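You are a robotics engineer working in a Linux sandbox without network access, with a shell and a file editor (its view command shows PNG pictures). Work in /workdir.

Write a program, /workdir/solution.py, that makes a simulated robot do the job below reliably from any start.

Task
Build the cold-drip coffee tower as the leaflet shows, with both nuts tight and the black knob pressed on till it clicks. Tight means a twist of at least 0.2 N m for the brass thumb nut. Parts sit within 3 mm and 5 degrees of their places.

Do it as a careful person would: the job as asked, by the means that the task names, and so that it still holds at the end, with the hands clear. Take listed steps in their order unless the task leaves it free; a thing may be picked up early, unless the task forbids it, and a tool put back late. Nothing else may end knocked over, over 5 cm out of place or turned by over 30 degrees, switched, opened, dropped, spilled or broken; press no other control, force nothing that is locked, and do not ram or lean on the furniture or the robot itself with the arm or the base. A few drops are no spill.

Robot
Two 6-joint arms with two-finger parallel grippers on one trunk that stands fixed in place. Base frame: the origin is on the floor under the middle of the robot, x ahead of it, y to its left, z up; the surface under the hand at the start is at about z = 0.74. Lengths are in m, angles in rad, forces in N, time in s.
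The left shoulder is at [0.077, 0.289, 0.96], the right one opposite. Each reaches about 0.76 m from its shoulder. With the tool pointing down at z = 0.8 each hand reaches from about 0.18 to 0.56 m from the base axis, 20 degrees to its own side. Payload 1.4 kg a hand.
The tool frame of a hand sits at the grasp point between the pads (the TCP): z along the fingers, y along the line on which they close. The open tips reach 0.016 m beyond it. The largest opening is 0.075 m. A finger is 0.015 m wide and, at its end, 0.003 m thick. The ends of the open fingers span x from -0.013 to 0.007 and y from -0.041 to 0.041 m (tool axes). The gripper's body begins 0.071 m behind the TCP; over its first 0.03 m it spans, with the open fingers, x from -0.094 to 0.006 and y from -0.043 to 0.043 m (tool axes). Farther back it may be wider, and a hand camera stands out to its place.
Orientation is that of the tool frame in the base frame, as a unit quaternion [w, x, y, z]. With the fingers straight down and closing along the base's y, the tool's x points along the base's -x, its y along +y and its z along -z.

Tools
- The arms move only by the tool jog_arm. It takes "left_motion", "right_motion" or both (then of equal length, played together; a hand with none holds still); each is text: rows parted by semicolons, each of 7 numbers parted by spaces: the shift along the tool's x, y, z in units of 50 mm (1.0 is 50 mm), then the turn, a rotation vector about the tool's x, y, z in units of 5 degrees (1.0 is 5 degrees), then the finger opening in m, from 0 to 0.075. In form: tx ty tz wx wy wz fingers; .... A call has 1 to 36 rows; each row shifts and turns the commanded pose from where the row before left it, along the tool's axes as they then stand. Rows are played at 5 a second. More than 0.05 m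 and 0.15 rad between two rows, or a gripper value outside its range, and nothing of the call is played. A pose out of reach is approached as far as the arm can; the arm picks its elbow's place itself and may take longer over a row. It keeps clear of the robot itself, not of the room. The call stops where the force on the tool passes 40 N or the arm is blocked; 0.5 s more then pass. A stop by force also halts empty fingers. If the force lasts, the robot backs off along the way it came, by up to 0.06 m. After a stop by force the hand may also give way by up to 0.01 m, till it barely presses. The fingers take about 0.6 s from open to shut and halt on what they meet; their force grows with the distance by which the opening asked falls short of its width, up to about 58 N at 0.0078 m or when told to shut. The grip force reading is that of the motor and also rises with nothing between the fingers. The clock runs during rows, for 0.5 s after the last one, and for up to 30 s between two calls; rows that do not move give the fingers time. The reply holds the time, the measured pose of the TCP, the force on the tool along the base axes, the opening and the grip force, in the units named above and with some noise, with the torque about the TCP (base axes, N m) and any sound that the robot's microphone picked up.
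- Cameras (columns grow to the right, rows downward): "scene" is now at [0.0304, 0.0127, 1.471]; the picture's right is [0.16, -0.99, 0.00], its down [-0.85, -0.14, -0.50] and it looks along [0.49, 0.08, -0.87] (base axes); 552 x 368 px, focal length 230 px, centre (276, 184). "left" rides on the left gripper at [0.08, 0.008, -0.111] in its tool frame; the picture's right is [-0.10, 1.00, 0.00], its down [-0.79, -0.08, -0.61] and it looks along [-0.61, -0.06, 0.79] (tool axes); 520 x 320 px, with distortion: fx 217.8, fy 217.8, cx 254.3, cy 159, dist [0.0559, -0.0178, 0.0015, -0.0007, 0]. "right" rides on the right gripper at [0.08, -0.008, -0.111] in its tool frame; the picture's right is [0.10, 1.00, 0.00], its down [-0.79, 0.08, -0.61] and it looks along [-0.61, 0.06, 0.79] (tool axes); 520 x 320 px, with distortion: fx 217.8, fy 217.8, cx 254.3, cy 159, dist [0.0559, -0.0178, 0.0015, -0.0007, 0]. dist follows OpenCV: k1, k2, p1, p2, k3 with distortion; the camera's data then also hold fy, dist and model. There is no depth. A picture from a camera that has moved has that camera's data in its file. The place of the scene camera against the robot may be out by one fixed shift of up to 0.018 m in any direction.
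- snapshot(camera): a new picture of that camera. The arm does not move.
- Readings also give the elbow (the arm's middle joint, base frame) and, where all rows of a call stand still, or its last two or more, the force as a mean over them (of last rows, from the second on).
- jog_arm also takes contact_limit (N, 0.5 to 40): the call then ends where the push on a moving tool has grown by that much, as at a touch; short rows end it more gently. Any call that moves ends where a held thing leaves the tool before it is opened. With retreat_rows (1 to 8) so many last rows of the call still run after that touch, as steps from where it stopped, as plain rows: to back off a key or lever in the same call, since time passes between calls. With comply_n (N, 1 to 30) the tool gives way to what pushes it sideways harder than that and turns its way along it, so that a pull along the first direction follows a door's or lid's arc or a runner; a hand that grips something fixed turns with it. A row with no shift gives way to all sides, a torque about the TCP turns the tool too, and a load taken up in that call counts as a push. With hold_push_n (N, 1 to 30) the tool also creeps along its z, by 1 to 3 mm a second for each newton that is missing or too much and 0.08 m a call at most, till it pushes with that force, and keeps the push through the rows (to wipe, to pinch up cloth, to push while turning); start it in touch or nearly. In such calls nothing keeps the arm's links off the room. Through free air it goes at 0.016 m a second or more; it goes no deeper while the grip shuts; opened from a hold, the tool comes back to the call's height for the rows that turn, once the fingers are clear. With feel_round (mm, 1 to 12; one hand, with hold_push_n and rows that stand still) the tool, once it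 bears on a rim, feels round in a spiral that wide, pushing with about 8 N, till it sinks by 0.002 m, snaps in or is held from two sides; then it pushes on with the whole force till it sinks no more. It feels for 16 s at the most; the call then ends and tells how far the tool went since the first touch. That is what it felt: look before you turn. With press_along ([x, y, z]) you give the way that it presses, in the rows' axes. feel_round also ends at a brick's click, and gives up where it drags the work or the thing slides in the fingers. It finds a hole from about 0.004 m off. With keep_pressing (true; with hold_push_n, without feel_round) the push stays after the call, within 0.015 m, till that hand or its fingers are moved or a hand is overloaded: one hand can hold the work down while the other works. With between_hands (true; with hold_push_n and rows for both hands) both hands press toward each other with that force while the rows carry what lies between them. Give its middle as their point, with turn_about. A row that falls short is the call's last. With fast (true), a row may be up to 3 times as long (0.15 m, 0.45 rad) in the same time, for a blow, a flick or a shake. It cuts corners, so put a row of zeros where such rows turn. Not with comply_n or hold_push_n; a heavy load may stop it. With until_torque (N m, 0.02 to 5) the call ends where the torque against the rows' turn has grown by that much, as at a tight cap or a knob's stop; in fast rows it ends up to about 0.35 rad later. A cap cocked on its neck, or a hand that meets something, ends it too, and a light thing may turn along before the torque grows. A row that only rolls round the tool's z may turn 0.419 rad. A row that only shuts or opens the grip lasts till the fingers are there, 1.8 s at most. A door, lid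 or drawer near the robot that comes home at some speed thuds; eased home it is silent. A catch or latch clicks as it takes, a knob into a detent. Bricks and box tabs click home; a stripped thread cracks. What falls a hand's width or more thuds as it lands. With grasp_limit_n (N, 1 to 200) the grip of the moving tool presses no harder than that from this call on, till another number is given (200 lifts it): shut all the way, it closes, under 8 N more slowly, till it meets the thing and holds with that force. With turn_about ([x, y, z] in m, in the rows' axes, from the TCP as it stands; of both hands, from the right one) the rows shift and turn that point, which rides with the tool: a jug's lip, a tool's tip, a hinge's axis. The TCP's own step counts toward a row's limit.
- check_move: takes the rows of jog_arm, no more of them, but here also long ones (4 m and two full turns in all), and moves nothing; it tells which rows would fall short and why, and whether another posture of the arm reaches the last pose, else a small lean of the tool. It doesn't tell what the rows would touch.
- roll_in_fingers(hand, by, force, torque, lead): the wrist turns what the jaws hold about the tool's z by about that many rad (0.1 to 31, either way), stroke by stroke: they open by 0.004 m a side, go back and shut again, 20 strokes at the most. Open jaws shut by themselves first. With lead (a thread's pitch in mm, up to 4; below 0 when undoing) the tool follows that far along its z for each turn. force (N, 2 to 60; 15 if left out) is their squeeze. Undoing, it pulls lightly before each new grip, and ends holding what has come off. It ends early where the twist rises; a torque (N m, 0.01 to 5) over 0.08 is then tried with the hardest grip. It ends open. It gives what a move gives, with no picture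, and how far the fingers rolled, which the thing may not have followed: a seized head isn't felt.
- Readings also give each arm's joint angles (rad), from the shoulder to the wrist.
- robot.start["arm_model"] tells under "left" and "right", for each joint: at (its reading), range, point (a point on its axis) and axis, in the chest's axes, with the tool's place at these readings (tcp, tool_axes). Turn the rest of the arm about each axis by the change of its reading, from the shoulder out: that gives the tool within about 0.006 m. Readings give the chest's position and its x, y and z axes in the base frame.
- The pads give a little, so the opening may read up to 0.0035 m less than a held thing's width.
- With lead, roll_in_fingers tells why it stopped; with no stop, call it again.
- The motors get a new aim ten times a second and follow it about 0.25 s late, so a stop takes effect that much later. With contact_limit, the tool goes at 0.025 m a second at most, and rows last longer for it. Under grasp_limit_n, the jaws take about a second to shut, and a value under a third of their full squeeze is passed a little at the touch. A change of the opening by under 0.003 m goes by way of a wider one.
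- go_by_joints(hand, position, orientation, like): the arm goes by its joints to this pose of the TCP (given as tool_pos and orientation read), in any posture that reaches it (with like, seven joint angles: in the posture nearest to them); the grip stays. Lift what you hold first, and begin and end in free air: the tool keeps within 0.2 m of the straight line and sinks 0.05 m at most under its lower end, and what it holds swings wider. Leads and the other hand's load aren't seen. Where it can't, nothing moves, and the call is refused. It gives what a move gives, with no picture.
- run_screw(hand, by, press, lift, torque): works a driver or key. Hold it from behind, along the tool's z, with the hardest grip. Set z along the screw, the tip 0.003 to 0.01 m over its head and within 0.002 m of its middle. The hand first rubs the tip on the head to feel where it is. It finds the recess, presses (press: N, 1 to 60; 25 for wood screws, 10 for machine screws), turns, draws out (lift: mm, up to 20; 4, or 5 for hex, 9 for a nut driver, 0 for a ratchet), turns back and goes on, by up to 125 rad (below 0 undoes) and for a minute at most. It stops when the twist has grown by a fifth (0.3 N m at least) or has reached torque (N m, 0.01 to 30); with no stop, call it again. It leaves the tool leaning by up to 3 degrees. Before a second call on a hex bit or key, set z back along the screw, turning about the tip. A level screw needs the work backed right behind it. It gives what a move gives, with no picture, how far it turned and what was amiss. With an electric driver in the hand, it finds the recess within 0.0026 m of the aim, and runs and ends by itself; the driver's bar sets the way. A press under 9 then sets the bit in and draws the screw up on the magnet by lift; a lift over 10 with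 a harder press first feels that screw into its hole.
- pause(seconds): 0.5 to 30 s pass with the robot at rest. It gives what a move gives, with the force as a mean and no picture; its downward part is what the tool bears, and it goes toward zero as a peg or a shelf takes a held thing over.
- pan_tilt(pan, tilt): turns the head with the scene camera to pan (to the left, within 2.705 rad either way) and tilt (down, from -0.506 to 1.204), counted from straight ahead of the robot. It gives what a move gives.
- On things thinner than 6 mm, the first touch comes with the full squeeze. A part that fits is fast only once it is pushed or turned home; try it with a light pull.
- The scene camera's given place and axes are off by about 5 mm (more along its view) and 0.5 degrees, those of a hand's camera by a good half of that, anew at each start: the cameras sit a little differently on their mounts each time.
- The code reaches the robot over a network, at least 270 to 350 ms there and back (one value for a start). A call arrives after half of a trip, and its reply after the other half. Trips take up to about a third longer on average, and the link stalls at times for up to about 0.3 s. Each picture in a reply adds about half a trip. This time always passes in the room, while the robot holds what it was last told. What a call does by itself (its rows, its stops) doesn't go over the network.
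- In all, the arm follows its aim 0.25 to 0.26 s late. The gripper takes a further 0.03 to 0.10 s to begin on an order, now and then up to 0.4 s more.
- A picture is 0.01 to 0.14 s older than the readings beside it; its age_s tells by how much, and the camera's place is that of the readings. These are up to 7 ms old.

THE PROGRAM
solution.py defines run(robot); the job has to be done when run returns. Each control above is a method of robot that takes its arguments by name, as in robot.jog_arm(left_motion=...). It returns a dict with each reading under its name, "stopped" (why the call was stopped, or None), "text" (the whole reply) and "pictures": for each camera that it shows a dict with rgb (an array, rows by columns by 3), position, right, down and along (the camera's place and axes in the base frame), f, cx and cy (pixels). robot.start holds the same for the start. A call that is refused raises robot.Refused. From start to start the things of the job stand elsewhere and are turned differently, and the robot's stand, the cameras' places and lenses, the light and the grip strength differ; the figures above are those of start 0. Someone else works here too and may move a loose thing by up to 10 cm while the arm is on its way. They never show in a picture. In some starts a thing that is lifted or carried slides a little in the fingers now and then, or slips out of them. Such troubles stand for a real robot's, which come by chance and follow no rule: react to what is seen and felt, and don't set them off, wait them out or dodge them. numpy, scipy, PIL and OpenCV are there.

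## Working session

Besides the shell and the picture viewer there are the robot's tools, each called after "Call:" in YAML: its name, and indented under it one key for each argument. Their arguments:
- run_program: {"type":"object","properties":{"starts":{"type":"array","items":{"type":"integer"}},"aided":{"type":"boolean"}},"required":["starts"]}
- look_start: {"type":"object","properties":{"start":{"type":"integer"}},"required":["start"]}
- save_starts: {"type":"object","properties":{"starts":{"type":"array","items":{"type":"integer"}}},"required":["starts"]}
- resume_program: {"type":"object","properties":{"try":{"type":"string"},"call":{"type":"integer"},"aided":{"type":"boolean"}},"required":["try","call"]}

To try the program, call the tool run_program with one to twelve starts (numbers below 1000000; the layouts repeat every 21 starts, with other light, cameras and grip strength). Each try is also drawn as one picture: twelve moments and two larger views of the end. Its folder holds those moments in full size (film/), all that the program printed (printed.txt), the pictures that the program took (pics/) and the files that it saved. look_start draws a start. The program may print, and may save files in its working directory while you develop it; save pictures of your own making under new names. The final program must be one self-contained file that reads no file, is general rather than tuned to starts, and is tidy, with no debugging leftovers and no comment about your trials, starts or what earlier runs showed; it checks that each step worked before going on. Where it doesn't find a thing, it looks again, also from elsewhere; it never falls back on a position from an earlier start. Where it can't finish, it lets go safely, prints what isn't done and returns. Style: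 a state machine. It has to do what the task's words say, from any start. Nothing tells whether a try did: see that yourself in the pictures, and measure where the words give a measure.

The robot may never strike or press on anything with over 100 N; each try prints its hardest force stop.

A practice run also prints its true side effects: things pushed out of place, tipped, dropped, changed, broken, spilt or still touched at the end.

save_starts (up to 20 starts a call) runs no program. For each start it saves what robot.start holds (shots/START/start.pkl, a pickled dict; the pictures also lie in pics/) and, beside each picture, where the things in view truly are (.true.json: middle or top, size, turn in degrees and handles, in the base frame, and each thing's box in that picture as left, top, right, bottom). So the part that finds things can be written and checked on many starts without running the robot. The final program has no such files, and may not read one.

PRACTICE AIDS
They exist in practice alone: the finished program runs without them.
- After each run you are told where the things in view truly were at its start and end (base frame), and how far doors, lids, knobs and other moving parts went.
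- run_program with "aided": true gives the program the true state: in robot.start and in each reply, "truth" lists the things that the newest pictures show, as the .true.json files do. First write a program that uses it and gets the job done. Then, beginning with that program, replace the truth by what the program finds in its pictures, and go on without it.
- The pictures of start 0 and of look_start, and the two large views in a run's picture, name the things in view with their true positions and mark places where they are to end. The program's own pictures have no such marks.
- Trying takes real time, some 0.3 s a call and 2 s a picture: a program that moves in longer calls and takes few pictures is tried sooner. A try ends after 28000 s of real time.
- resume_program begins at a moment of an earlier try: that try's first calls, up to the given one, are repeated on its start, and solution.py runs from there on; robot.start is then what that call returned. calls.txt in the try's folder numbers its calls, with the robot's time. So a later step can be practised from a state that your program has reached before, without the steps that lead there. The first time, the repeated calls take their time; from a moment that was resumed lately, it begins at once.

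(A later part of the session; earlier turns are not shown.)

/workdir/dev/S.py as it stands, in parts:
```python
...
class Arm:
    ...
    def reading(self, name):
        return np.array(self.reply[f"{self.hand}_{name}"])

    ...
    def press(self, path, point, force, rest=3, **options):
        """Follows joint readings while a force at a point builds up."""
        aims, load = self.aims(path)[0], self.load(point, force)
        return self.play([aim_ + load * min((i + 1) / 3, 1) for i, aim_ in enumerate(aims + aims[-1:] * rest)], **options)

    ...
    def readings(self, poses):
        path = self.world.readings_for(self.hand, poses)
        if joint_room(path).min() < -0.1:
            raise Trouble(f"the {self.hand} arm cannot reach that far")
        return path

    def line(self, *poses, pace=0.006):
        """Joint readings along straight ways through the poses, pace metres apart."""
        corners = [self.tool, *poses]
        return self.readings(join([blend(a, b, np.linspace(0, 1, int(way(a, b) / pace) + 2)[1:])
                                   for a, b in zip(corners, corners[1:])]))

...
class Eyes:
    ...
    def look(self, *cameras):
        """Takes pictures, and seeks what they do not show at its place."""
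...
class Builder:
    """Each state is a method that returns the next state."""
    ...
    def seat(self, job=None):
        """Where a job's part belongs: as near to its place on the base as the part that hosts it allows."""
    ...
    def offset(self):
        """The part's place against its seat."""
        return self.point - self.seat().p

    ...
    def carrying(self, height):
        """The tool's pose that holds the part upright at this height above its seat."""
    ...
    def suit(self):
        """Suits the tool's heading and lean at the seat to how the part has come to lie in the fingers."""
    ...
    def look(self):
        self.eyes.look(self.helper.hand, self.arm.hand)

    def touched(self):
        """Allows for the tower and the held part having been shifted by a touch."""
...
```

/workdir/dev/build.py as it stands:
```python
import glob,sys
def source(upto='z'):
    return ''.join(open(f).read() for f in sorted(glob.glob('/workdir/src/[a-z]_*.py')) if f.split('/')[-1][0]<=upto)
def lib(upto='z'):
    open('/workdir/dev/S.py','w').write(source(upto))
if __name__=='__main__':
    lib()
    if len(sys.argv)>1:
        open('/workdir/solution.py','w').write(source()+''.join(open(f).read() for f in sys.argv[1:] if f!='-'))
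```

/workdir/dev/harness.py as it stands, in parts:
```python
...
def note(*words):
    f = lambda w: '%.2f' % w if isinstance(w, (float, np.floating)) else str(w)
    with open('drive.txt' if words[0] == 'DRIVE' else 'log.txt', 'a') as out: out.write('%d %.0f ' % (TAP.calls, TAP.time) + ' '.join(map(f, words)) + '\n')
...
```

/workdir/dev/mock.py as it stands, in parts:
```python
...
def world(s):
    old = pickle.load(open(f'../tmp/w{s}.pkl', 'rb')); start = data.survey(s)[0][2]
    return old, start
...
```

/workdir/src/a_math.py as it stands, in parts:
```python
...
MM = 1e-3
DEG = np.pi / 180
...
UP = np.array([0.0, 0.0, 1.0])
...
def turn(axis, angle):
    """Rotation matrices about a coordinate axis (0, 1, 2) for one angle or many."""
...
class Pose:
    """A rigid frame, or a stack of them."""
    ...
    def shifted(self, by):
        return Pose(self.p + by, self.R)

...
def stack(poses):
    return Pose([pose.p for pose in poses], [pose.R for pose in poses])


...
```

View /workdir/tmp/a.png

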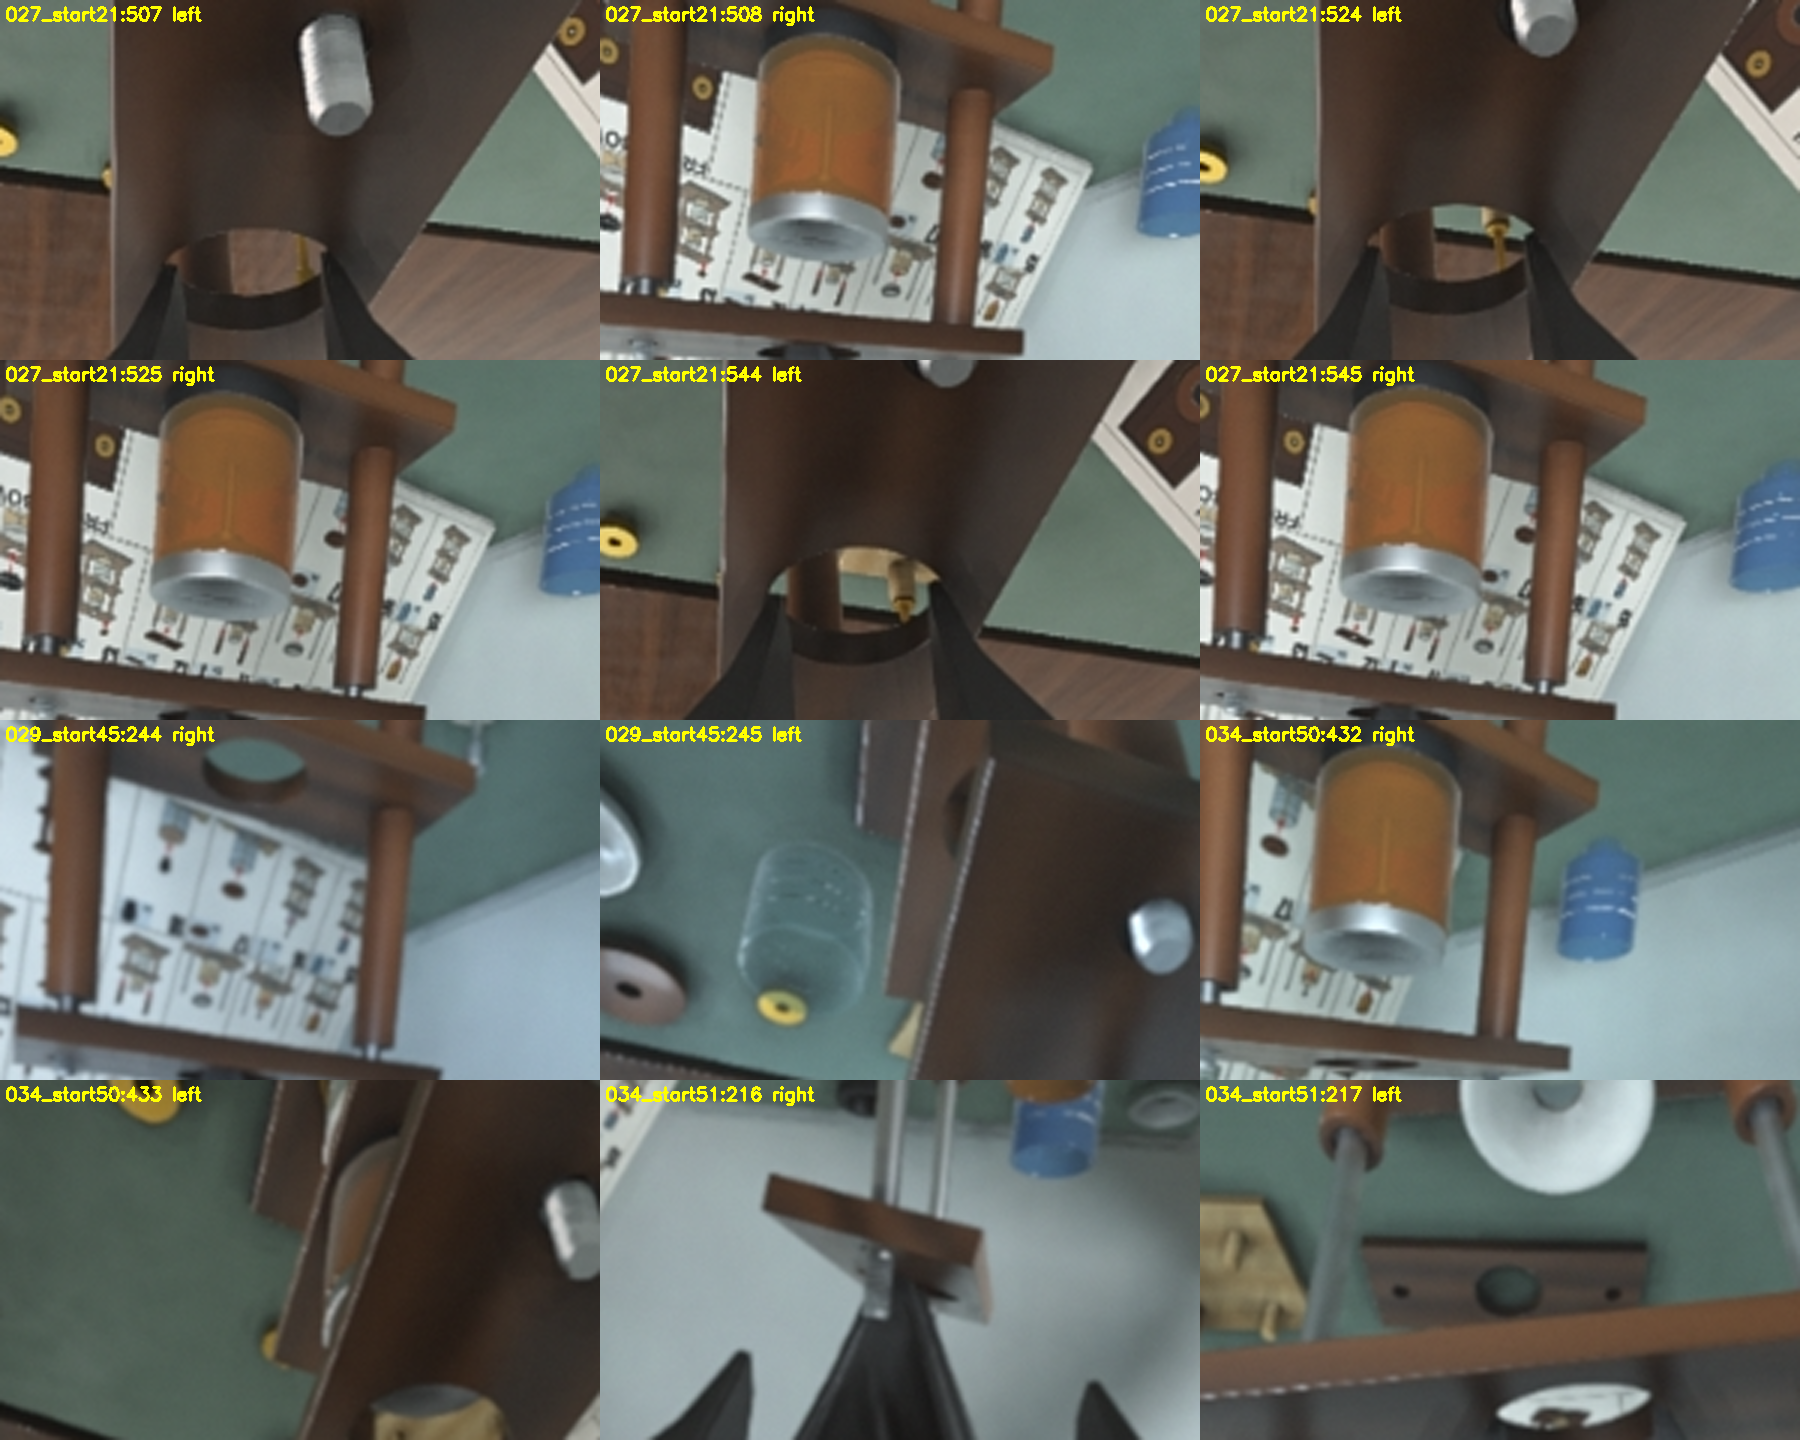

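```bash
cd /workdir; cat dev/lay.py | head -n 40; ls runs/031_start46 | head -n 20; grep -il "side effects" runs/031_start46/*.txt; sed -n 60,135p src/a_math.py
```

```text
BASES = {0: (0.447, 0.053), 1: (0.366, 0.067), 2: (0.382, 0.078), 3: (0.439, 0.087), 4: (0.446, 0.099), 5: (0.433, 0.097), 6: (0.479, 0.146), 7: (0.435, 0.132), 8: (0.44, 0.178), 9: (0.426, 0.095), 10: (0.409, 0.093), 11: (0.365, 0.087), 12: (0.452, 0.099), 13: (0.485, 0.14), 14: (0.45, 0.08), 15: (0.447, 0.131), 16: (0.437, 0.148), 17: (0.445, 0.205), 18: (0.475, 0.111), 19: (0.485, 0.14)}
def layout(b):
    c = [t['centre'] for t in b.robot.start['truth'] if t['name'] == 'tower base'][0]
    return min(BASES, key=lambda s: np.hypot(BASES[s][0] - c[0], BASES[s][1] - c[1]))
FRAME = ['lower pillar 1', 'lower pillar 2', 'lower shelf', 'upper pillar 1', 'upper pillar 2', 'upper shelf']
TOP = ['upper collar', 'water flask', 'needle', 'wooden lid', 'knob']
def only(b, names): b.jobs = [j for j in b.jobs if j.name in names]
calls.txt
drive.txt
film
film.png
log.txt
pics
printed.txt
rec.pkl
see
solution.py
state


def turn(axis, angle):
    """Rotation matrices about a coordinate axis (0, 1, 2) for one angle or many."""
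    c, s = np.cos(angle), np.sin(angle)
    i, j = (axis + 1) % 3, (axis + 2) % 3
    R = np.zeros(np.shape(angle) + (3, 3))
    R[..., axis, axis] = 1
    R[..., i, i] = R[..., j, j] = c
    R[..., j, i], R[..., i, j] = s, -s
    return R


def wrap(angle, period=2 * np.pi):
    return (angle + period / 2) % period - period / 2


class Pose:
    """A rigid frame, or a stack of them."""

    def __init__(self, p=(0, 0, 0), R=np.eye(3)):
        self.p, self.R = np.array(p, float), np.array(R, float)
        if self.p.shape[:-1] != self.R.shape[:-2]:
            self.p, self.R = self.p + 0 * self.R[..., 0], self.R + 0 * self.p[..., None]

    def __matmul__(self, other):
        return Pose(self.p + (self.R @ other.p[..., None])[..., 0], self.R @ other.R)

    def __getitem__(self, i):
        return Pose(self.p[i], self.R[i])

    def inverse(self):
        Rt = np.swapaxes(self.R, -1, -2)
        return Pose(-(Rt @ self.p[..., None])[..., 0], Rt)

    def outward(self, X):
        return X @ np.swapaxes(self.R, -1, -2) + self.p[..., None, :]

    def inward(self, X):
        return (X - self.p) @ self.R

    def shifted(self, by):
        return Pose(self.p + by, self.R)

    @property
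    def yaw(self):
        return np.arctan2(self.R[..., 1, 0], self.R[..., 0, 0])

    @property
    def tilt(self):
        return np.arccos(np.clip(self.R[..., 2, 2], -1, 1))


def stack(poses):
    return Pose([pose.p for pose in poses], [pose.R for pose in poses])


def blend(a, b, shares):
    """Poses on the straight way from a to b."""
    shares = np.asarray(shares)[:, None]
    return Pose(a.p + shares * (b.p - a.p), rot(shares * rotvec(b.R @ a.R.T)) @ a.R)


def join(stacks):
    return Pose(np.concatenate([poses.p for poses in stacks]), np.concatenate([poses.R for poses in stacks]))


def way(a, b):
    """Distance between poses, with a turn counted as the way of a point 0.2 m out."""
    cosine = ((a.R * b.R).sum((-1, -2)) - 1) / 2
    return np.hypot(norm(a.p - b.p), 0.2 * np.arccos(np.clip(cosine, -1, 1)))


def standing(x, y, yaw=0.0):
    return Pose((x, y, TABLE_Z), turn(2, yaw))
```

```bash
cd /workdir/dev; cat > x.py <<'E'
def PREPARE(b):
    b.jobs = [j for j in b.jobs if j.name == 'lower shelf']
def lower(self):
    arm = self.arm; L = 0.109; rng = np.random.default_rng(int(self.world.time)); Z = [0, 0, 0]
    def pose(h, dx=0, yaw=0):
        t = self.carrying(h); c = self.seat().p + h * UP
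        return Pose(c + dx, turn(2, yaw)) @ t.shifted(-c)
    def tell(what): note('EXP', what, self.offset() / MM, arm.reading('wrist_force')); return self.offset()[2] < L - 0.0045
    k = np.arange(1, 25); ring = turn(2, k * np.pi / 4)[..., 0]; fade = np.minimum(np.minimum(k, 25 - k) / 4, 1)
    def A(e): arm.press(arm.readings(stack([pose(L - 0.005, e + 0.003 * f * r, 0.025 * f * np.sin(i * 1.25)) for i, f, r in zip(k, fade, ring)] + [pose(L - 0.009, e)])), self.point, Z, rest=1)
    def B(e):
        arm.press(arm.line(pose(L + 0.005, e)), self.point, Z, rest=1); arm.press(arm.line(pose(L - 0.014, e), pace=0.012), self.point, Z, rest=1)
    def C(e): arm.press(arm.readings(stack([pose(L - 0.005, e, 0.05 * f * np.sin(i * np.pi / 4)) for i, f in zip(k, fade)] + [pose(L - 0.009, e)])), self.point, Z, rest=1)
    def D(e): arm.press(arm.readings(stack([pose(L - 0.003 + 0.005 * np.sin(i * 1.3), e + 0.003 * f * r) for i, f, r in zip(k, fade, ring)] + [pose(L - 0.009, e)])), self.point, Z, rest=1)
    n = 0
    for trial in range(15):
        arm.press(arm.line(pose(L + 0.005)), self.point, Z)
        self.touched(); self.look(); self.suit()
        note('EXP top', self.offset() / MM, self.world.pose(self.body).tilt / DEG)
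        arm.press(arm.line(pose(L + 0.005)), self.point, Z)
        e = rng.normal(size=3) * [1, 1, 0] * 0.001
        pace = [0.003, 0.006, 0.012][trial % 3]
        arm.press(arm.line(pose(L - (0.009 if pace < 0.004 else 0.015), e), pace=pace), self.point, Z, rest=1)
        if tell('pace %.0f' % (pace / MM)): continue
        for j in range(4):
            f = [A, B, C, D][(n + j) % 4]; f(e)
            if tell('  var ' + f.__name__): break
        n += 1
    raise SystemExit('done')
Builder.lower = lower
E
python3 build.py harness.py x.py
```

```text
(no output)
```

Call:
run_program:
  starts: [51,50,60,45]
  aided: true

```text
start 51: the program ran to its end; ended at 286 s after 134 calls; force stops 0; side effects: ct shelf0 is still touched; picture: runs/035_start51/film.png
truly, at the start (base frame, m): tower base middle [0.426, 0.095, 0.857], turned -89.0 degrees; cork mat middle [0.306, 0.121, 0.745], turned 60.0 degrees; glass carafe middle [0.388, -0.056, 0.769], turned 55.0 degrees; white funnel lid middle [0.287, -0.039, 0.747], turned -83.0 degrees; wooden pillar middle [0.545, -0.064, 0.793], turned -92.0 degrees; wooden pillar middle [0.543, -0.112, 0.793], turned -92.0 degrees; wooden pillar middle [0.593, -0.065, 0.793], turned -92.0 degrees; wooden pillar middle [0.591, -0.113, 0.793], turned -92.0 degrees; tower shelf middle [0.576, 0.069, 0.745], turned -91.0 degrees; black collar middle [0.448, 0.296, 0.748], turned -167.0 degrees; tower shelf middle [0.574, 0.256, 0.745], turned -89.0 degrees; black collar middle [0.492, 0.384, 0.748], turned 97.0 degrees; amber grounds cylinder middle [0.364, 0.233, 0.773], turned -91.0 degrees; ceramic filter disc middle [0.354, 0.394, 0.761], turned -151.0 degrees; steel drip dish middle [0.264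, 0.367, 0.747], turned -13.0 degrees; blue water flask middle [0.35, 0.312, 0.779], turned -99.0 degrees
truly, at the end (base frame, m): tower base middle [0.426, 0.095, 0.857], turned -89.0 degrees; cork mat middle [0.306, 0.121, 0.745], turned 60.0 degrees; glass carafe middle [0.388, -0.056, 0.769], turned 55.0 degrees; white funnel lid middle [0.287, -0.039, 0.747], turned -83.0 degrees; wooden pillar middle [0.545, -0.064, 0.793], turned -92.0 degrees; wooden pillar middle [0.543, -0.112, 0.793], turned -92.0 degrees; wooden pillar middle [0.591, -0.113, 0.793], turned -92.0 degrees; tower shelf middle [0.426, 0.096, 0.954], turned -89.0 degrees; black collar middle [0.448, 0.296, 0.748], turned -167.0 degrees; tower shelf middle [0.574, 0.256, 0.745], turned -89.0 degrees; black collar middle [0.492, 0.384, 0.748], turned 97.0 degrees; amber grounds cylinder middle [0.364, 0.233, 0.773], turned -91.0 degrees; ceramic filter disc middle [0.354, 0.394, 0.761], turned -151.0 degrees; steel drip dish middle [0.264, 0.367, 0.747], turned -13.0 degrees; blue water flask middle [0.35, 0.312, 0.779], turned -99.0 degrees; brass valve needle middle [0.566, -0.148, 0.808], turned -92.0 degrees
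SystemExit: done

start 50: the program ran to its end; ended at 281 s after 135 calls; force stops 0; side effects: ct shelf1 is still touched; picture: runs/035_start50/film.png
truly, at the start (base frame, m): tower base middle [0.44, 0.179, 0.857], turned -82.0 degrees; cork mat middle [0.307, 0.191, 0.745], turned 131.0 degrees; glass carafe middle [0.361, 0.013, 0.769], turned -68.0 degrees; white funnel lid middle [0.258, 0.048, 0.747], turned 16.0 degrees; wooden pillar middle [0.547, 0.039, 0.793], turned -93.0 degrees; wooden pillar middle [0.545, -0.009, 0.793], turned -93.0 degrees; wooden pillar middle [0.595, 0.037, 0.793], turned -93.0 degrees; wooden pillar middle [0.593, -0.011, 0.793], turned -93.0 degrees; tower shelf middle [0.568, 0.17, 0.745], turned -96.0 degrees; black collar middle [0.452, 0.329, 0.748], turned 8.0 degrees; tower shelf middle [0.55, 0.345, 0.745], turned -90.0 degrees; black collar middle [0.31, 0.28, 0.748], turned 171.0 degrees; amber grounds cylinder middle [0.285, 0.371, 0.773], turned -126.0 degrees; ceramic filter disc middle [0.346, 0.49, 0.761], turned -75.0 degrees; steel drip dish middle [0.369, 0.394, 0.747], turned 81.0 degrees; blue water flask middle [0.554, 0.475, 0.779], turned -86.0 degrees
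truly, at the end (base frame, m): tower base middle [0.44, 0.179, 0.857], turned -82.0 degrees; cork mat middle [0.307, 0.191, 0.745], turned 131.0 degrees; glass carafe middle [0.361, 0.013, 0.769], turned -68.0 degrees; white funnel lid middle [0.258, 0.048, 0.747], turned 16.0 degrees; wooden pillar middle [0.547, 0.039, 0.793], turned -93.0 degrees; wooden pillar middle [0.545, -0.009, 0.793], turned -93.0 degrees; wooden pillar middle [0.593, -0.011, 0.793], turned -93.0 degrees; tower shelf middle [0.568, 0.17, 0.745], turned -96.0 degrees; black collar middle [0.452, 0.329, 0.748], turned 8.0 degrees; tower shelf middle [0.439, 0.179, 0.949], turned -82.0 degrees; black collar middle [0.31, 0.28, 0.748], turned 171.0 degrees; amber grounds cylinder middle [0.285, 0.371, 0.773], turned -126.0 degrees; ceramic filter disc middle [0.346, 0.49, 0.761], turned -75.0 degrees; steel drip dish middle [0.369, 0.394, 0.747], turned 81.0 degrees; blue water flask middle [0.554, 0.475, 0.779], turned -86.0 degrees; brass valve needle middle [0.567, -0.046, 0.808], turned -93.0 degrees
SystemExit: done

start 60: the program ran to its end; ended at 418 s after 194 calls; force stops 0; side effects: none; picture: runs/035_start60/film.png
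truly, at the start (base frame, m): tower base middle [0.475, 0.111, 0.857], turned 180.0 degrees; cork mat middle [0.337, 0.125, 0.745], turned -84.0 degrees; glass carafe middle [0.507, -0.086, 0.769], turned -10.0 degrees; white funnel lid middle [0.472, 0.007, 0.747], turned 0.0 degrees; wooden pillar middle [0.596, -0.013, 0.793], turned -99.0 degrees; wooden pillar middle [0.588, -0.06, 0.793], turned -99.0 degrees; wooden pillar middle [0.643, -0.021, 0.793], turned -99.0 degrees; wooden pillar middle [0.635, -0.068, 0.793], turned -99.0 degrees; tower shelf middle [0.627, 0.107, 0.745], turned -85.0 degrees; black collar middle [0.313, 0.309, 0.748], turned 134.0 degrees; tower shelf middle [0.621, 0.289, 0.745], turned -91.0 degrees; black collar middle [0.509, 0.303, 0.748], turned 91.0 degrees; amber grounds cylinder middle [0.377, 0.213, 0.773], turned 70.0 degrees; ceramic filter disc middle [0.49, 0.229, 0.761], turned -83.0 degrees; steel drip dish middle [0.405, 0.319, 0.747], turned -12.0 degrees; blue water flask middle [0.52, 0.383, 0.779], turned -78.0 degrees
truly, at the end (base frame, m): tower base middle [0.475, 0.114, 0.857], turned 180.0 degrees; cork mat middle [0.337, 0.125, 0.745], turned -84.0 degrees; glass carafe middle [0.507, -0.086, 0.769], turned -10.0 degrees; white funnel lid middle [0.472, 0.007, 0.747], turned 0.0 degrees; wooden pillar middle [0.596, -0.013, 0.793], turned -99.0 degrees; wooden pillar middle [0.588, -0.06, 0.793], turned -99.0 degrees; wooden pillar middle [0.643, -0.021, 0.793], turned -99.0 degrees; wooden pillar middle [0.635, -0.068, 0.793], turned -99.0 degrees; tower shelf middle [0.627, 0.107, 0.745], turned -85.0 degrees; black collar middle [0.313, 0.309, 0.748], turned 134.0 degrees; tower shelf middle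 [0.474, 0.114, 0.768], turned -180.0 degrees; black collar middle [0.509, 0.303, 0.748], turned 91.0 degrees; amber grounds cylinder middle [0.377, 0.213, 0.773], turned 70.0 degrees; ceramic filter disc middle [0.49, 0.229, 0.761], turned -83.0 degrees; steel drip dish middle [0.405, 0.319, 0.747], turned -12.0 degrees; blue water flask middle [0.52, 0.383, 0.779], turned -78.0 degrees
Setback in state lower: the shelf has left the fingers
Setback in state check: the lower shelf is not at its place
Not done: lower shelf

start 45: the program ran to its end; ended at 306 s after 139 calls; force stops 0; side effects: ct shelf1 is still touched; picture: runs/035_start45/film.png
truly, at the start (base frame, m): tower base middle [0.438, 0.087, 0.857], turned -88.0 degrees; cork mat middle [0.323, 0.045, 0.745], turned -76.0 degrees; glass carafe middle [0.394, -0.055, 0.769], turned -83.0 degrees; white funnel lid middle [0.288, -0.057, 0.747], turned -86.0 degrees; wooden pillar middle [0.495, -0.066, 0.793], turned -101.0 degrees; wooden pillar middle [0.486, -0.113, 0.793], turned -101.0 degrees; wooden pillar middle [0.542, -0.075, 0.793], turned -101.0 degrees; wooden pillar middle [0.533, -0.122, 0.793], turned -101.0 degrees; tower shelf middle [0.591, 0.052, 0.745], turned -83.0 degrees; black collar middle [0.312, 0.141, 0.748], turned -36.0 degrees; tower shelf middle [0.588, 0.28, 0.745], turned 76.0 degrees; black collar middle [0.284, 0.28, 0.748], turned -178.0 degrees; amber grounds cylinder middle [0.447, 0.419, 0.773], turned -38.0 degrees; ceramic filter disc middle [0.492, 0.234, 0.761], turned 171.0 degrees; steel drip dish middle [0.347, 0.364, 0.747], turned 8.0 degrees; blue water flask middle [0.379, 0.245, 0.779], turned -170.0 degrees
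truly, at the end (base frame, m): tower base middle [0.438, 0.087, 0.857], turned -87.0 degrees; cork mat middle [0.323, 0.045, 0.745], turned -76.0 degrees; glass carafe middle [0.394, -0.055, 0.769], turned -83.0 degrees; white funnel lid middle [0.288, -0.057, 0.747], turned -86.0 degrees; wooden pillar middle [0.495, -0.066, 0.793], turned -101.0 degrees; wooden pillar middle [0.486, -0.113, 0.793], turned -101.0 degrees; wooden pillar middle [0.542, -0.075, 0.793], turned -101.0 degrees; wooden pillar middle [0.533, -0.122, 0.793], turned -101.0 degrees; tower shelf middle [0.591, 0.052, 0.745], turned -83.0 degrees; black collar middle [0.312, 0.141, 0.748], turned -36.0 degrees; tower shelf middle [0.438, 0.087, 0.954], turned 93.0 degrees; black collar middle [0.284, 0.28, 0.748], turned -178.0 degrees; amber grounds cylinder middle [0.447, 0.419, 0.773], turned -38.0 degrees; ceramic filter disc middle [0.492, 0.234, 0.761], turned 171.0 degrees; steel drip dish middle [0.347, 0.364, 0.747], turned 8.0 degrees; blue water flask middle [0.379, 0.245, 0.779], turned -170.0 degrees
SystemExit: done
```

```bash
cd /workdir; for r in runs/035_*; do echo == $r; grep -E "PLAN|EXP|SETBACK" $r/log.txt | grep -v "EXP top" | cut -c1-100; done
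```

```text
== runs/035_start45
15 28 PLAN lower shelf left 25 0.21 0.57 -6 10 0
44 95 EXP pace 3 [  1.7  -1.1 108.5] [0.6 1.2 7.8]
45 101 EXP   var A [  0.9  -0.6 109.5] [ 1.7 -0.9  2.9]
47 104 EXP   var B [  1.1  -0.5 109.6] [ 2.  -2.   4.8]
48 110 EXP   var C [  0.3  -0.2 104.4] [ 3.2 -0.6  0.6]
53 116 EXP pace 6 [  0.5  -0.5 108.3] [-0.5 -1.2 11.5]
55 119 EXP   var B [  1.   -0.5 109.9] [ 1.6 -2.2  4.5]
56 125 EXP   var C [  0.4  -0.8 104.3] [ 2.1 -1.8  0.8]
61 132 EXP pace 12 [  0.8  -0.5 110.1] [ 1.4 -2.5  6.2]
62 138 EXP   var C [  0.8  -1.  110.7] [ 2.3 -1.5  2.6]
63 144 EXP   var D [  0.8  -0.2 110.4] [ 1.2 -2.8  3.4]
64 150 EXP   var A [  0.3   0.1 101.7] [ 3.  -2.   1.2]
69 157 EXP pace 3 [ -0.6   0.3 100.7] [ 2.4 -2.5  0.4]
74 164 EXP pace 6 [ 0.2  1.8 99.7] [ 2.1 -1.8  1.2]
79 170 EXP pace 12 [  0.8  -1.2 110.2] [ 1.5 -1.1  5. ]
80 176 EXP   var D [  1.4   0.1 110.6] [ 1.9 -2.8  3.2]
81 182 EXP   var A [ -0.4   0.4 101.4] [ 2.6 -2.3 -0.2]
86 190 EXP pace 3 [  1.1  -0.4 109.1] [-1.7 -0.7  8.5]
87 196 EXP   var A [  0.4  -0.2 102.6] [ 2.5 -1.2  0.1]
92 203 EXP pace 6 [  1.2  -0.6 108.9] [ 1.8 -0.3  4.8]
94 206 EXP   var B [ -0.5  -0.8 110.7] [ 1.5 -2.7  5.3]
95 212 EXP   var C [  0.6  -0.1 101.7] [ 1.8 -1.1  0.4]
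100 218 EXP pace 12 [  0.8  -0.3 108.5] [2.6 0.2 4. ]
101 225 EXP   var C [  0.4   1.5 102.1] [ 3.  -2.9  0.9]
106 232 EXP pace 3 [ -0.7  -1.  110.3] [ 2.2 -1.4  4.3]
107 238 EXP   var D [  0.2  -0.6 110.4] [ 1.5 -2.6  4.1]
108 244 EXP   var A [  0.2   0.7 101.9] [ 2.5 -2.2  0.9]
113 251 EXP pace 6 [  0.9   0.2 109. ] [ 1.3 -0.4  5.3]
114 257 EXP   var A [  0.8   1.5 101.9] [ 1.7 -1.1 -0.5]
119 264 EXP pace 12 [  0.2  -1.3 110.2] [ 0.6 -1.6  3.9]
121 267 EXP   var B [-0.2  0.1 94.5] [ 3.1 -2.   0.4]
126 274 EXP pace 3 [  0.7   0.2 109.3] [ 2.1 -1.8  2.8]
127 280 EXP   var C [  0.2   1.1 103. ] [ 1.4 -1.5  0.2]
132 287 EXP pace 6 [  0.5  -0.2 110.6] [ 2.  -2.4  6.3]
133 293 EXP   var D [  0.7   0.6 101.8] [ 2.9 -2.1 -0.3]
138 300 EXP pace 12 [  1.    0.9 108.9] [ 0.6 -0.9  3.5]
139 306 EXP   var A [  0.3  -0.2 101.6] [ 3.2 -2.6  1. ]
== runs/035_start50
15 28 PLAN lower shelf left 25 0.66 0.88 0 8 0
44 96 EXP pace 3 [ -0.9  -1.7 108.6] [-0.2 -0.4  8.2]
45 102 EXP   var A [  0.4   1.  101.2] [ 2.6 -0.3  0.8]
50 108 EXP pace 6 [  0.3   1.5 106.2] [ 1.  -0.9  0.7]
52 111 EXP   var B [-0.   1.1 94.7] [-0.7 -0.5  0.3]
57 118 EXP pace 12 [  0.7  -0.2 108.9] [ 0.6 -0.2  4.9]
58 124 EXP   var C [-0.8 -0.4 98.4] [ 0.4 -0.8  0.6]
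63 131 EXP pace 3 [ -0.5   0.6 109.6] [ 1.5 -1.8  3.8]
64 137 EXP   var D [ -1.5   0.9 101.4] [ 3.2 -1.8 -0.3]
69 144 EXP pace 6 [  0.5  -0.1 108.6] [1.1 0.9 4.8]
70 150 EXP   var A [ -0.3   0.9 101.5] [ 2.9 -1.2  0.6]
75 156 EXP pace 12 [  0.5  -1.4 108.6] [0.4 1.7 5.1]
77 159 EXP   var B [  0.3  -1.1 107.8] [-2.1  1.  11.5]
78 165 EXP   var C [-0.3 -0.1 99.9] [-0.6 -1.4  0.6]
83 172 EXP pace 3 [  0.9   0.  108.5] [ 1.5 -0.6  2.8]
84 178 EXP   var C [  0.3   1.2 101. ] [-0.4 -0.9  0. ]
89 185 EXP pace 6 [  0.3  -0.3 108.4] [1.7 1.1 4.4]
90 191 EXP   var D [  0.3  -0.1 110.7] [ 1.4 -0.6  2.7]
91 197 EXP   var A [ -0.    0.2 103.1] [ 2.9 -0.1  0.4]
96 203 EXP pace 12 [  0.7  -0.  107.1] [-1.  -1.3  7. ]
97 209 EXP   var A [  0.1   0.7 101.2] [ 2.9 -1.8  0.4]
102 216 EXP pace 3 [ -0.   -0.  108.8] [1.2 1.  1.5]
104 219 EXP   var B [  0.   -0.2 108.2] [1.1 0.2 4.2]
105 225 EXP   var C [  0.4  -0.2 100.9] [-0.9 -0.8  0.3]
110 232 EXP pace 6 [-0.2  0.3 93.2] [ 1.1  1.3 -0.2]
115 239 EXP pace 12 [  0.1  -1.1 108.3] [1.2 1.2 4. ]
116 245 EXP   var C [ -0.7  -0.4 106.1] [ 2.1 -0.9 -0.3]
117 251 EXP   var D [ -1.3   0.1 108.5] [ 2.5 -1.1  0.3]
118 257 EXP   var A [ -0.4   0.4 104.8] [ 2.7 -0.8  1. ]
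120 260 EXP   var B [-1.  -0.5 97.5] [ 2.8 -0.5 -0.4]
125 267 EXP pace 3 [ -0.5   0.4 101.3] [ 1.4 -0.4 -1.1]
130 274 EXP pace 6 [-0.3  0.8 97.6] [ 2.3 -1.3  0.4]
135 280 EXP pace 12 [-0.2  0.5 95.1] [ 3.5 -0.7  1.1]
== runs/035_start51
15 29 PLAN lower shelf left 25 0.16 0.46 -6 -4 0
44 95 EXP pace 3 [  0.7  -0.9 100.2] [ 3.3 -0.7  0.6]
49 102 EXP pace 6 [  0.5  -0.4 109.1] [-0.4  0.9  3.9]
50 108 EXP   var A [ 0.4 -0.8 99.3] [ 2.1 -1.5  1.4]
55 114 EXP pace 12 [  0.9  -0.9 109.9] [-0.9 -1.8  3.1]
57 117 EXP   var B [  1.6   0.1 109.7] [ 0.4 -1.5  5.2]
58 123 EXP   var C [  1.4   0.3 107.8] [-1.  -1.1  7.4]
59 129 EXP   var D [  1.3  -0.8 109.4] [ 1.9 -1.6  2.6]
60 135 EXP   var A [  0.4  -0.6 100. ] [ 2.  -1.4  0.7]
65 142 EXP pace 3 [  0.1  -0.4 101.8] [ 3.5 -1.8  1.2]
70 149 EXP pace 6 [ 0.8  0.  95.1] [ 3.  -1.2  0. ]
75 156 EXP pace 12 [  1.7  -0.2 110.9] [ 1.3 -3.   5.9]
76 162 EXP   var C [ -0.2  -0.1 100.9] [-0.2 -0.2  1.6]
81 169 EXP pace 3 [  1.3  -0.3 111. ] [ 2.  -1.7  4.2]
82 175 EXP   var D [  0.5   0.3 102.6] [ 3.6 -0.7  0.5]
87 182 EXP pace 6 [  0.7  -1.2 110.6] [ 1.2 -2.3  5.4]
88 188 EXP   var A [  0.3  -1.2 100.2] [ 2.8 -0.7  0.1]
93 195 EXP pace 12 [  1.6   0.  107.8] [-0.5 -1.7 11.4]
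95 198 EXP   var B [  0.9  -1.5 110.5] [ 0.5 -2.   5.3]
96 204 EXP   var C [  0.4  -1.5 101.2] [ 1.4 -1.7 -0.7]
101 212 EXP pace 3 [ -0.3  -0.8 100.8] [ 2.6 -1.6  0.7]
106 218 EXP pace 6 [  0.8  -0.2 110.8] [ 1.4 -0.6  5. ]
107 224 EXP   var C [  0.1  -0.7 102.5] [ 1.9 -0.7  0.6]
112 231 EXP pace 12 [  0.9  -0.  111. ] [ 1.3 -2.6  6. ]
113 237 EXP   var D [  1.2  -0.6 111.5] [ 1.5 -2.5  2.9]
114 243 EXP   var A [ -0.5   0.1 101.7] [ 2.4 -1.7  0.5]
119 250 EXP pace 3 [  0.4  -0.8 111.4] [ 0.4 -2.1  3.6]
120 256 EXP   var A [ -0.1  -0.7 102.8] [ 1.5 -1.   0. ]
125 264 EXP pace 6 [  0.5  -0.7 111.2] [ 1.7 -1.3  5.8]
127 267 EXP   var B [  0.8  -0.2 110.6] [ 1.  -1.5  5.8]
128 273 EXP   var C [ -0.1  -0.6 102.1] [ 2.9 -0.9  1.2]
133 280 EXP pace 12 [  0.7  -0.1 111.2] [ 0.  -1.6  5.6]
134 286 EXP   var C [  0.   -0.6 102.2] [ 3.3 -1.5  1.6]
== runs/035_start60
15 30 PLAN lower shelf left 35 0.44 1.06 6 -83 0
64 131 EXP pace 3 [  1.8  -0.5 111.7] [ 2.5 -0.8  2.9]
65 137 EXP   var A [  1.4  -0.9 102.4] [ 2.1 -1.1  0.1]
70 145 EXP pace 6 [  1.4  -0.5 112.6] [2.2 1.  6.1]
72 148 EXP   var B [  0.9  -2.3 112.8] [2.6 0.8 5.5]
73 154 EXP   var C [ -0.8  -1.6 102.2] [3.3 0.1 0.5]
78 161 EXP pace 12 [  1.2  -1.  112. ] [ 3.7 -0.4  5.3]
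79 167 EXP   var C [  0.3  -1.9 102.4] [ 3.7 -2.1  0.9]
84 175 EXP pace 3 [  0.7  -2.5 111.5] [1.5 0.8 3.4]
85 181 EXP   var D [  1.2  -2.7 112. ] [ 3.3 -0.4  3.1]
86 187 EXP   var A [  1.4  -0.7 102.6] [ 3.9 -0.9  0.6]
91 194 EXP pace 6 [  0.7  -1.8 112. ] [ 3.5 -0.4  5.8]
92 200 EXP   var A [  0.   -0.7 104.5] [ 1.8 -1.2 -0.1]
94 203 EXP   var B [  0.9  -0.8 112.7] [2.8 0.3 6.7]
95 210 EXP   var C [ -1.5  -1.7 104.7] [ 3.4 -1.1  1.3]
96 216 EXP   var D [  0.4  -0.9 101.1] [ 4.  -0.5 -0.6]
101 223 EXP pace 12 [  1.1  -0.8 111.9] [ 2.3 -0.4  5.7]
103 226 EXP   var B [-0.7 -1.3 97.9] [ 1.5 -0.8 -0.2]
108 234 EXP pace 3 [  1.   -1.  111.6] [ 2.9 -0.5  4.1]
109 240 EXP   var C [  0.2  -1.2 102.7] [ 3.6 -1.1  1.2]
114 247 EXP pace 6 [  0.9  -2.1 112.2] [2.6 0.1 5.1]
115 254 EXP   var D [  1.4  -2.1 111.9] [ 2.4 -0.9  3.4]
116 260 SETBACK lower the shelf has left the fingers 
124 267 SETBACK check the lower shelf is not at its place 
```

```bash
cd /workdir; grep -n "def lower" -A50 src/k_build.py; grep -n "wedges\|STAGE" src/k_build.py
```

```text
422:    def lower(self):
423-        """Lets the part down in short stages, and stirs it near its seat; the last bit of a rod it may slide alone."""
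424-        arm = self.arm
425-        if self.offset()[2] > 0.05 and not self.body.round:
426-            self.look()
427-            self.suit()
428-        while self.offset()[2] > STAGE + 0.008:
429-            height = self.offset()[2] - STAGE
430-            arm.press(arm.line(self.carrying(height)), self.point, [0, 0, 0], rest=1)
431-            note("stage", (self.offset() - height * UP) / MM, height / MM, arm.reading("wrist_force"))
432-            if norm(self.offset() - height * UP) > 0.009:
433-                return self.ease
434-        arm.press(arm.line(self.carrying(0.006), self.carrying(0.002), pace=0.007), self.point, [0, 0, 0], rest=2)
435-        note("lower", self.offset() / MM, arm.reading("wrist_force"))
436-        for force in (2.0, 3.0, 4.5):
437-            goal = self.carrying(max(self.offset()[2] - 0.006, 0))
438-            stir = 0.0015 * turn(2, np.arange(1, 17) * np.pi / 4)[..., 0] if force > 2 else np.zeros((2, 3))
439-            arm.press(arm.readings(goal.shifted(stir)), self.point, -force * UP)
440-            note("lower2", self.offset() / MM, arm.reading("wrist_force"))
441-            if self.offset()[2] < (0.013 if self.job.on_rods else 0.002):
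442-                return self.centre
443-            self.touched()
444-        self.look()
445-        return self.release if self.offset()[2] < min(0.015, self.job.entry - 0.01) else self.ease
446-
447-    def ease(self):
448-        """Takes the load off a part that has caught, and rights it; one that stays wedged on a rod is let slide alone."""
449-        arm, job = self.arm, self.job
450-        if not job.on_rods or self.offset()[2] > job.entry - 0.012:
451-            return self.peck
452-        arm.press(arm.line(self.carrying(self.offset()[2])), self.point, [0, 0, 0])
453-        self.touched()
454-        self.world.loosen(self.body, 3 * SLIDE)
455-        self.look()
456-        self.suit()
457-        note("EASE", self.offset() / MM, self.world.pose(self.body).tilt / DEG, self.eyes.fit(self.body))
458-        arm.press(arm.line(self.carrying(self.offset()[2] + 0.002), pace=0.003), self.point, [0, 0, 0])
459-        self.wedges += 1
460-        return self.lower if self.wedges < 4 else self.release
461-
462-    def centre(self):
463-        """Brings a part that has play in its seat to the middle of it."""
464-        if self.job.play:
465-            self.look()
466-            for _ in range(5):
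467-                miss = -self.offset() * [1, 1, 0]
468-                note("centre", self.offset() / MM)
469-                if norm(miss) < 0.0008:
470-                    break
471-                self.arm.drive([self.arm.q + self.arm.trim(self.point, miss + max(0.0005 - self.offset()[2], 0) * UP)])
472-        return self.release
16:HEMMED, STAGE = 0.055, 0.02
26:        self.setbacks = self.surveys = self.replans = self.pecks = self.wedges = self.strokes = 0
216:        self.entered, self.pecks, self.wedges, body.lost_at = False, 0, 0, None
428:        while self.offset()[2] > STAGE + 0.008:
429:            height = self.offset()[2] - STAGE
459:        self.wedges += 1
460:        return self.lower if self.wedges < 4 else self.release
```

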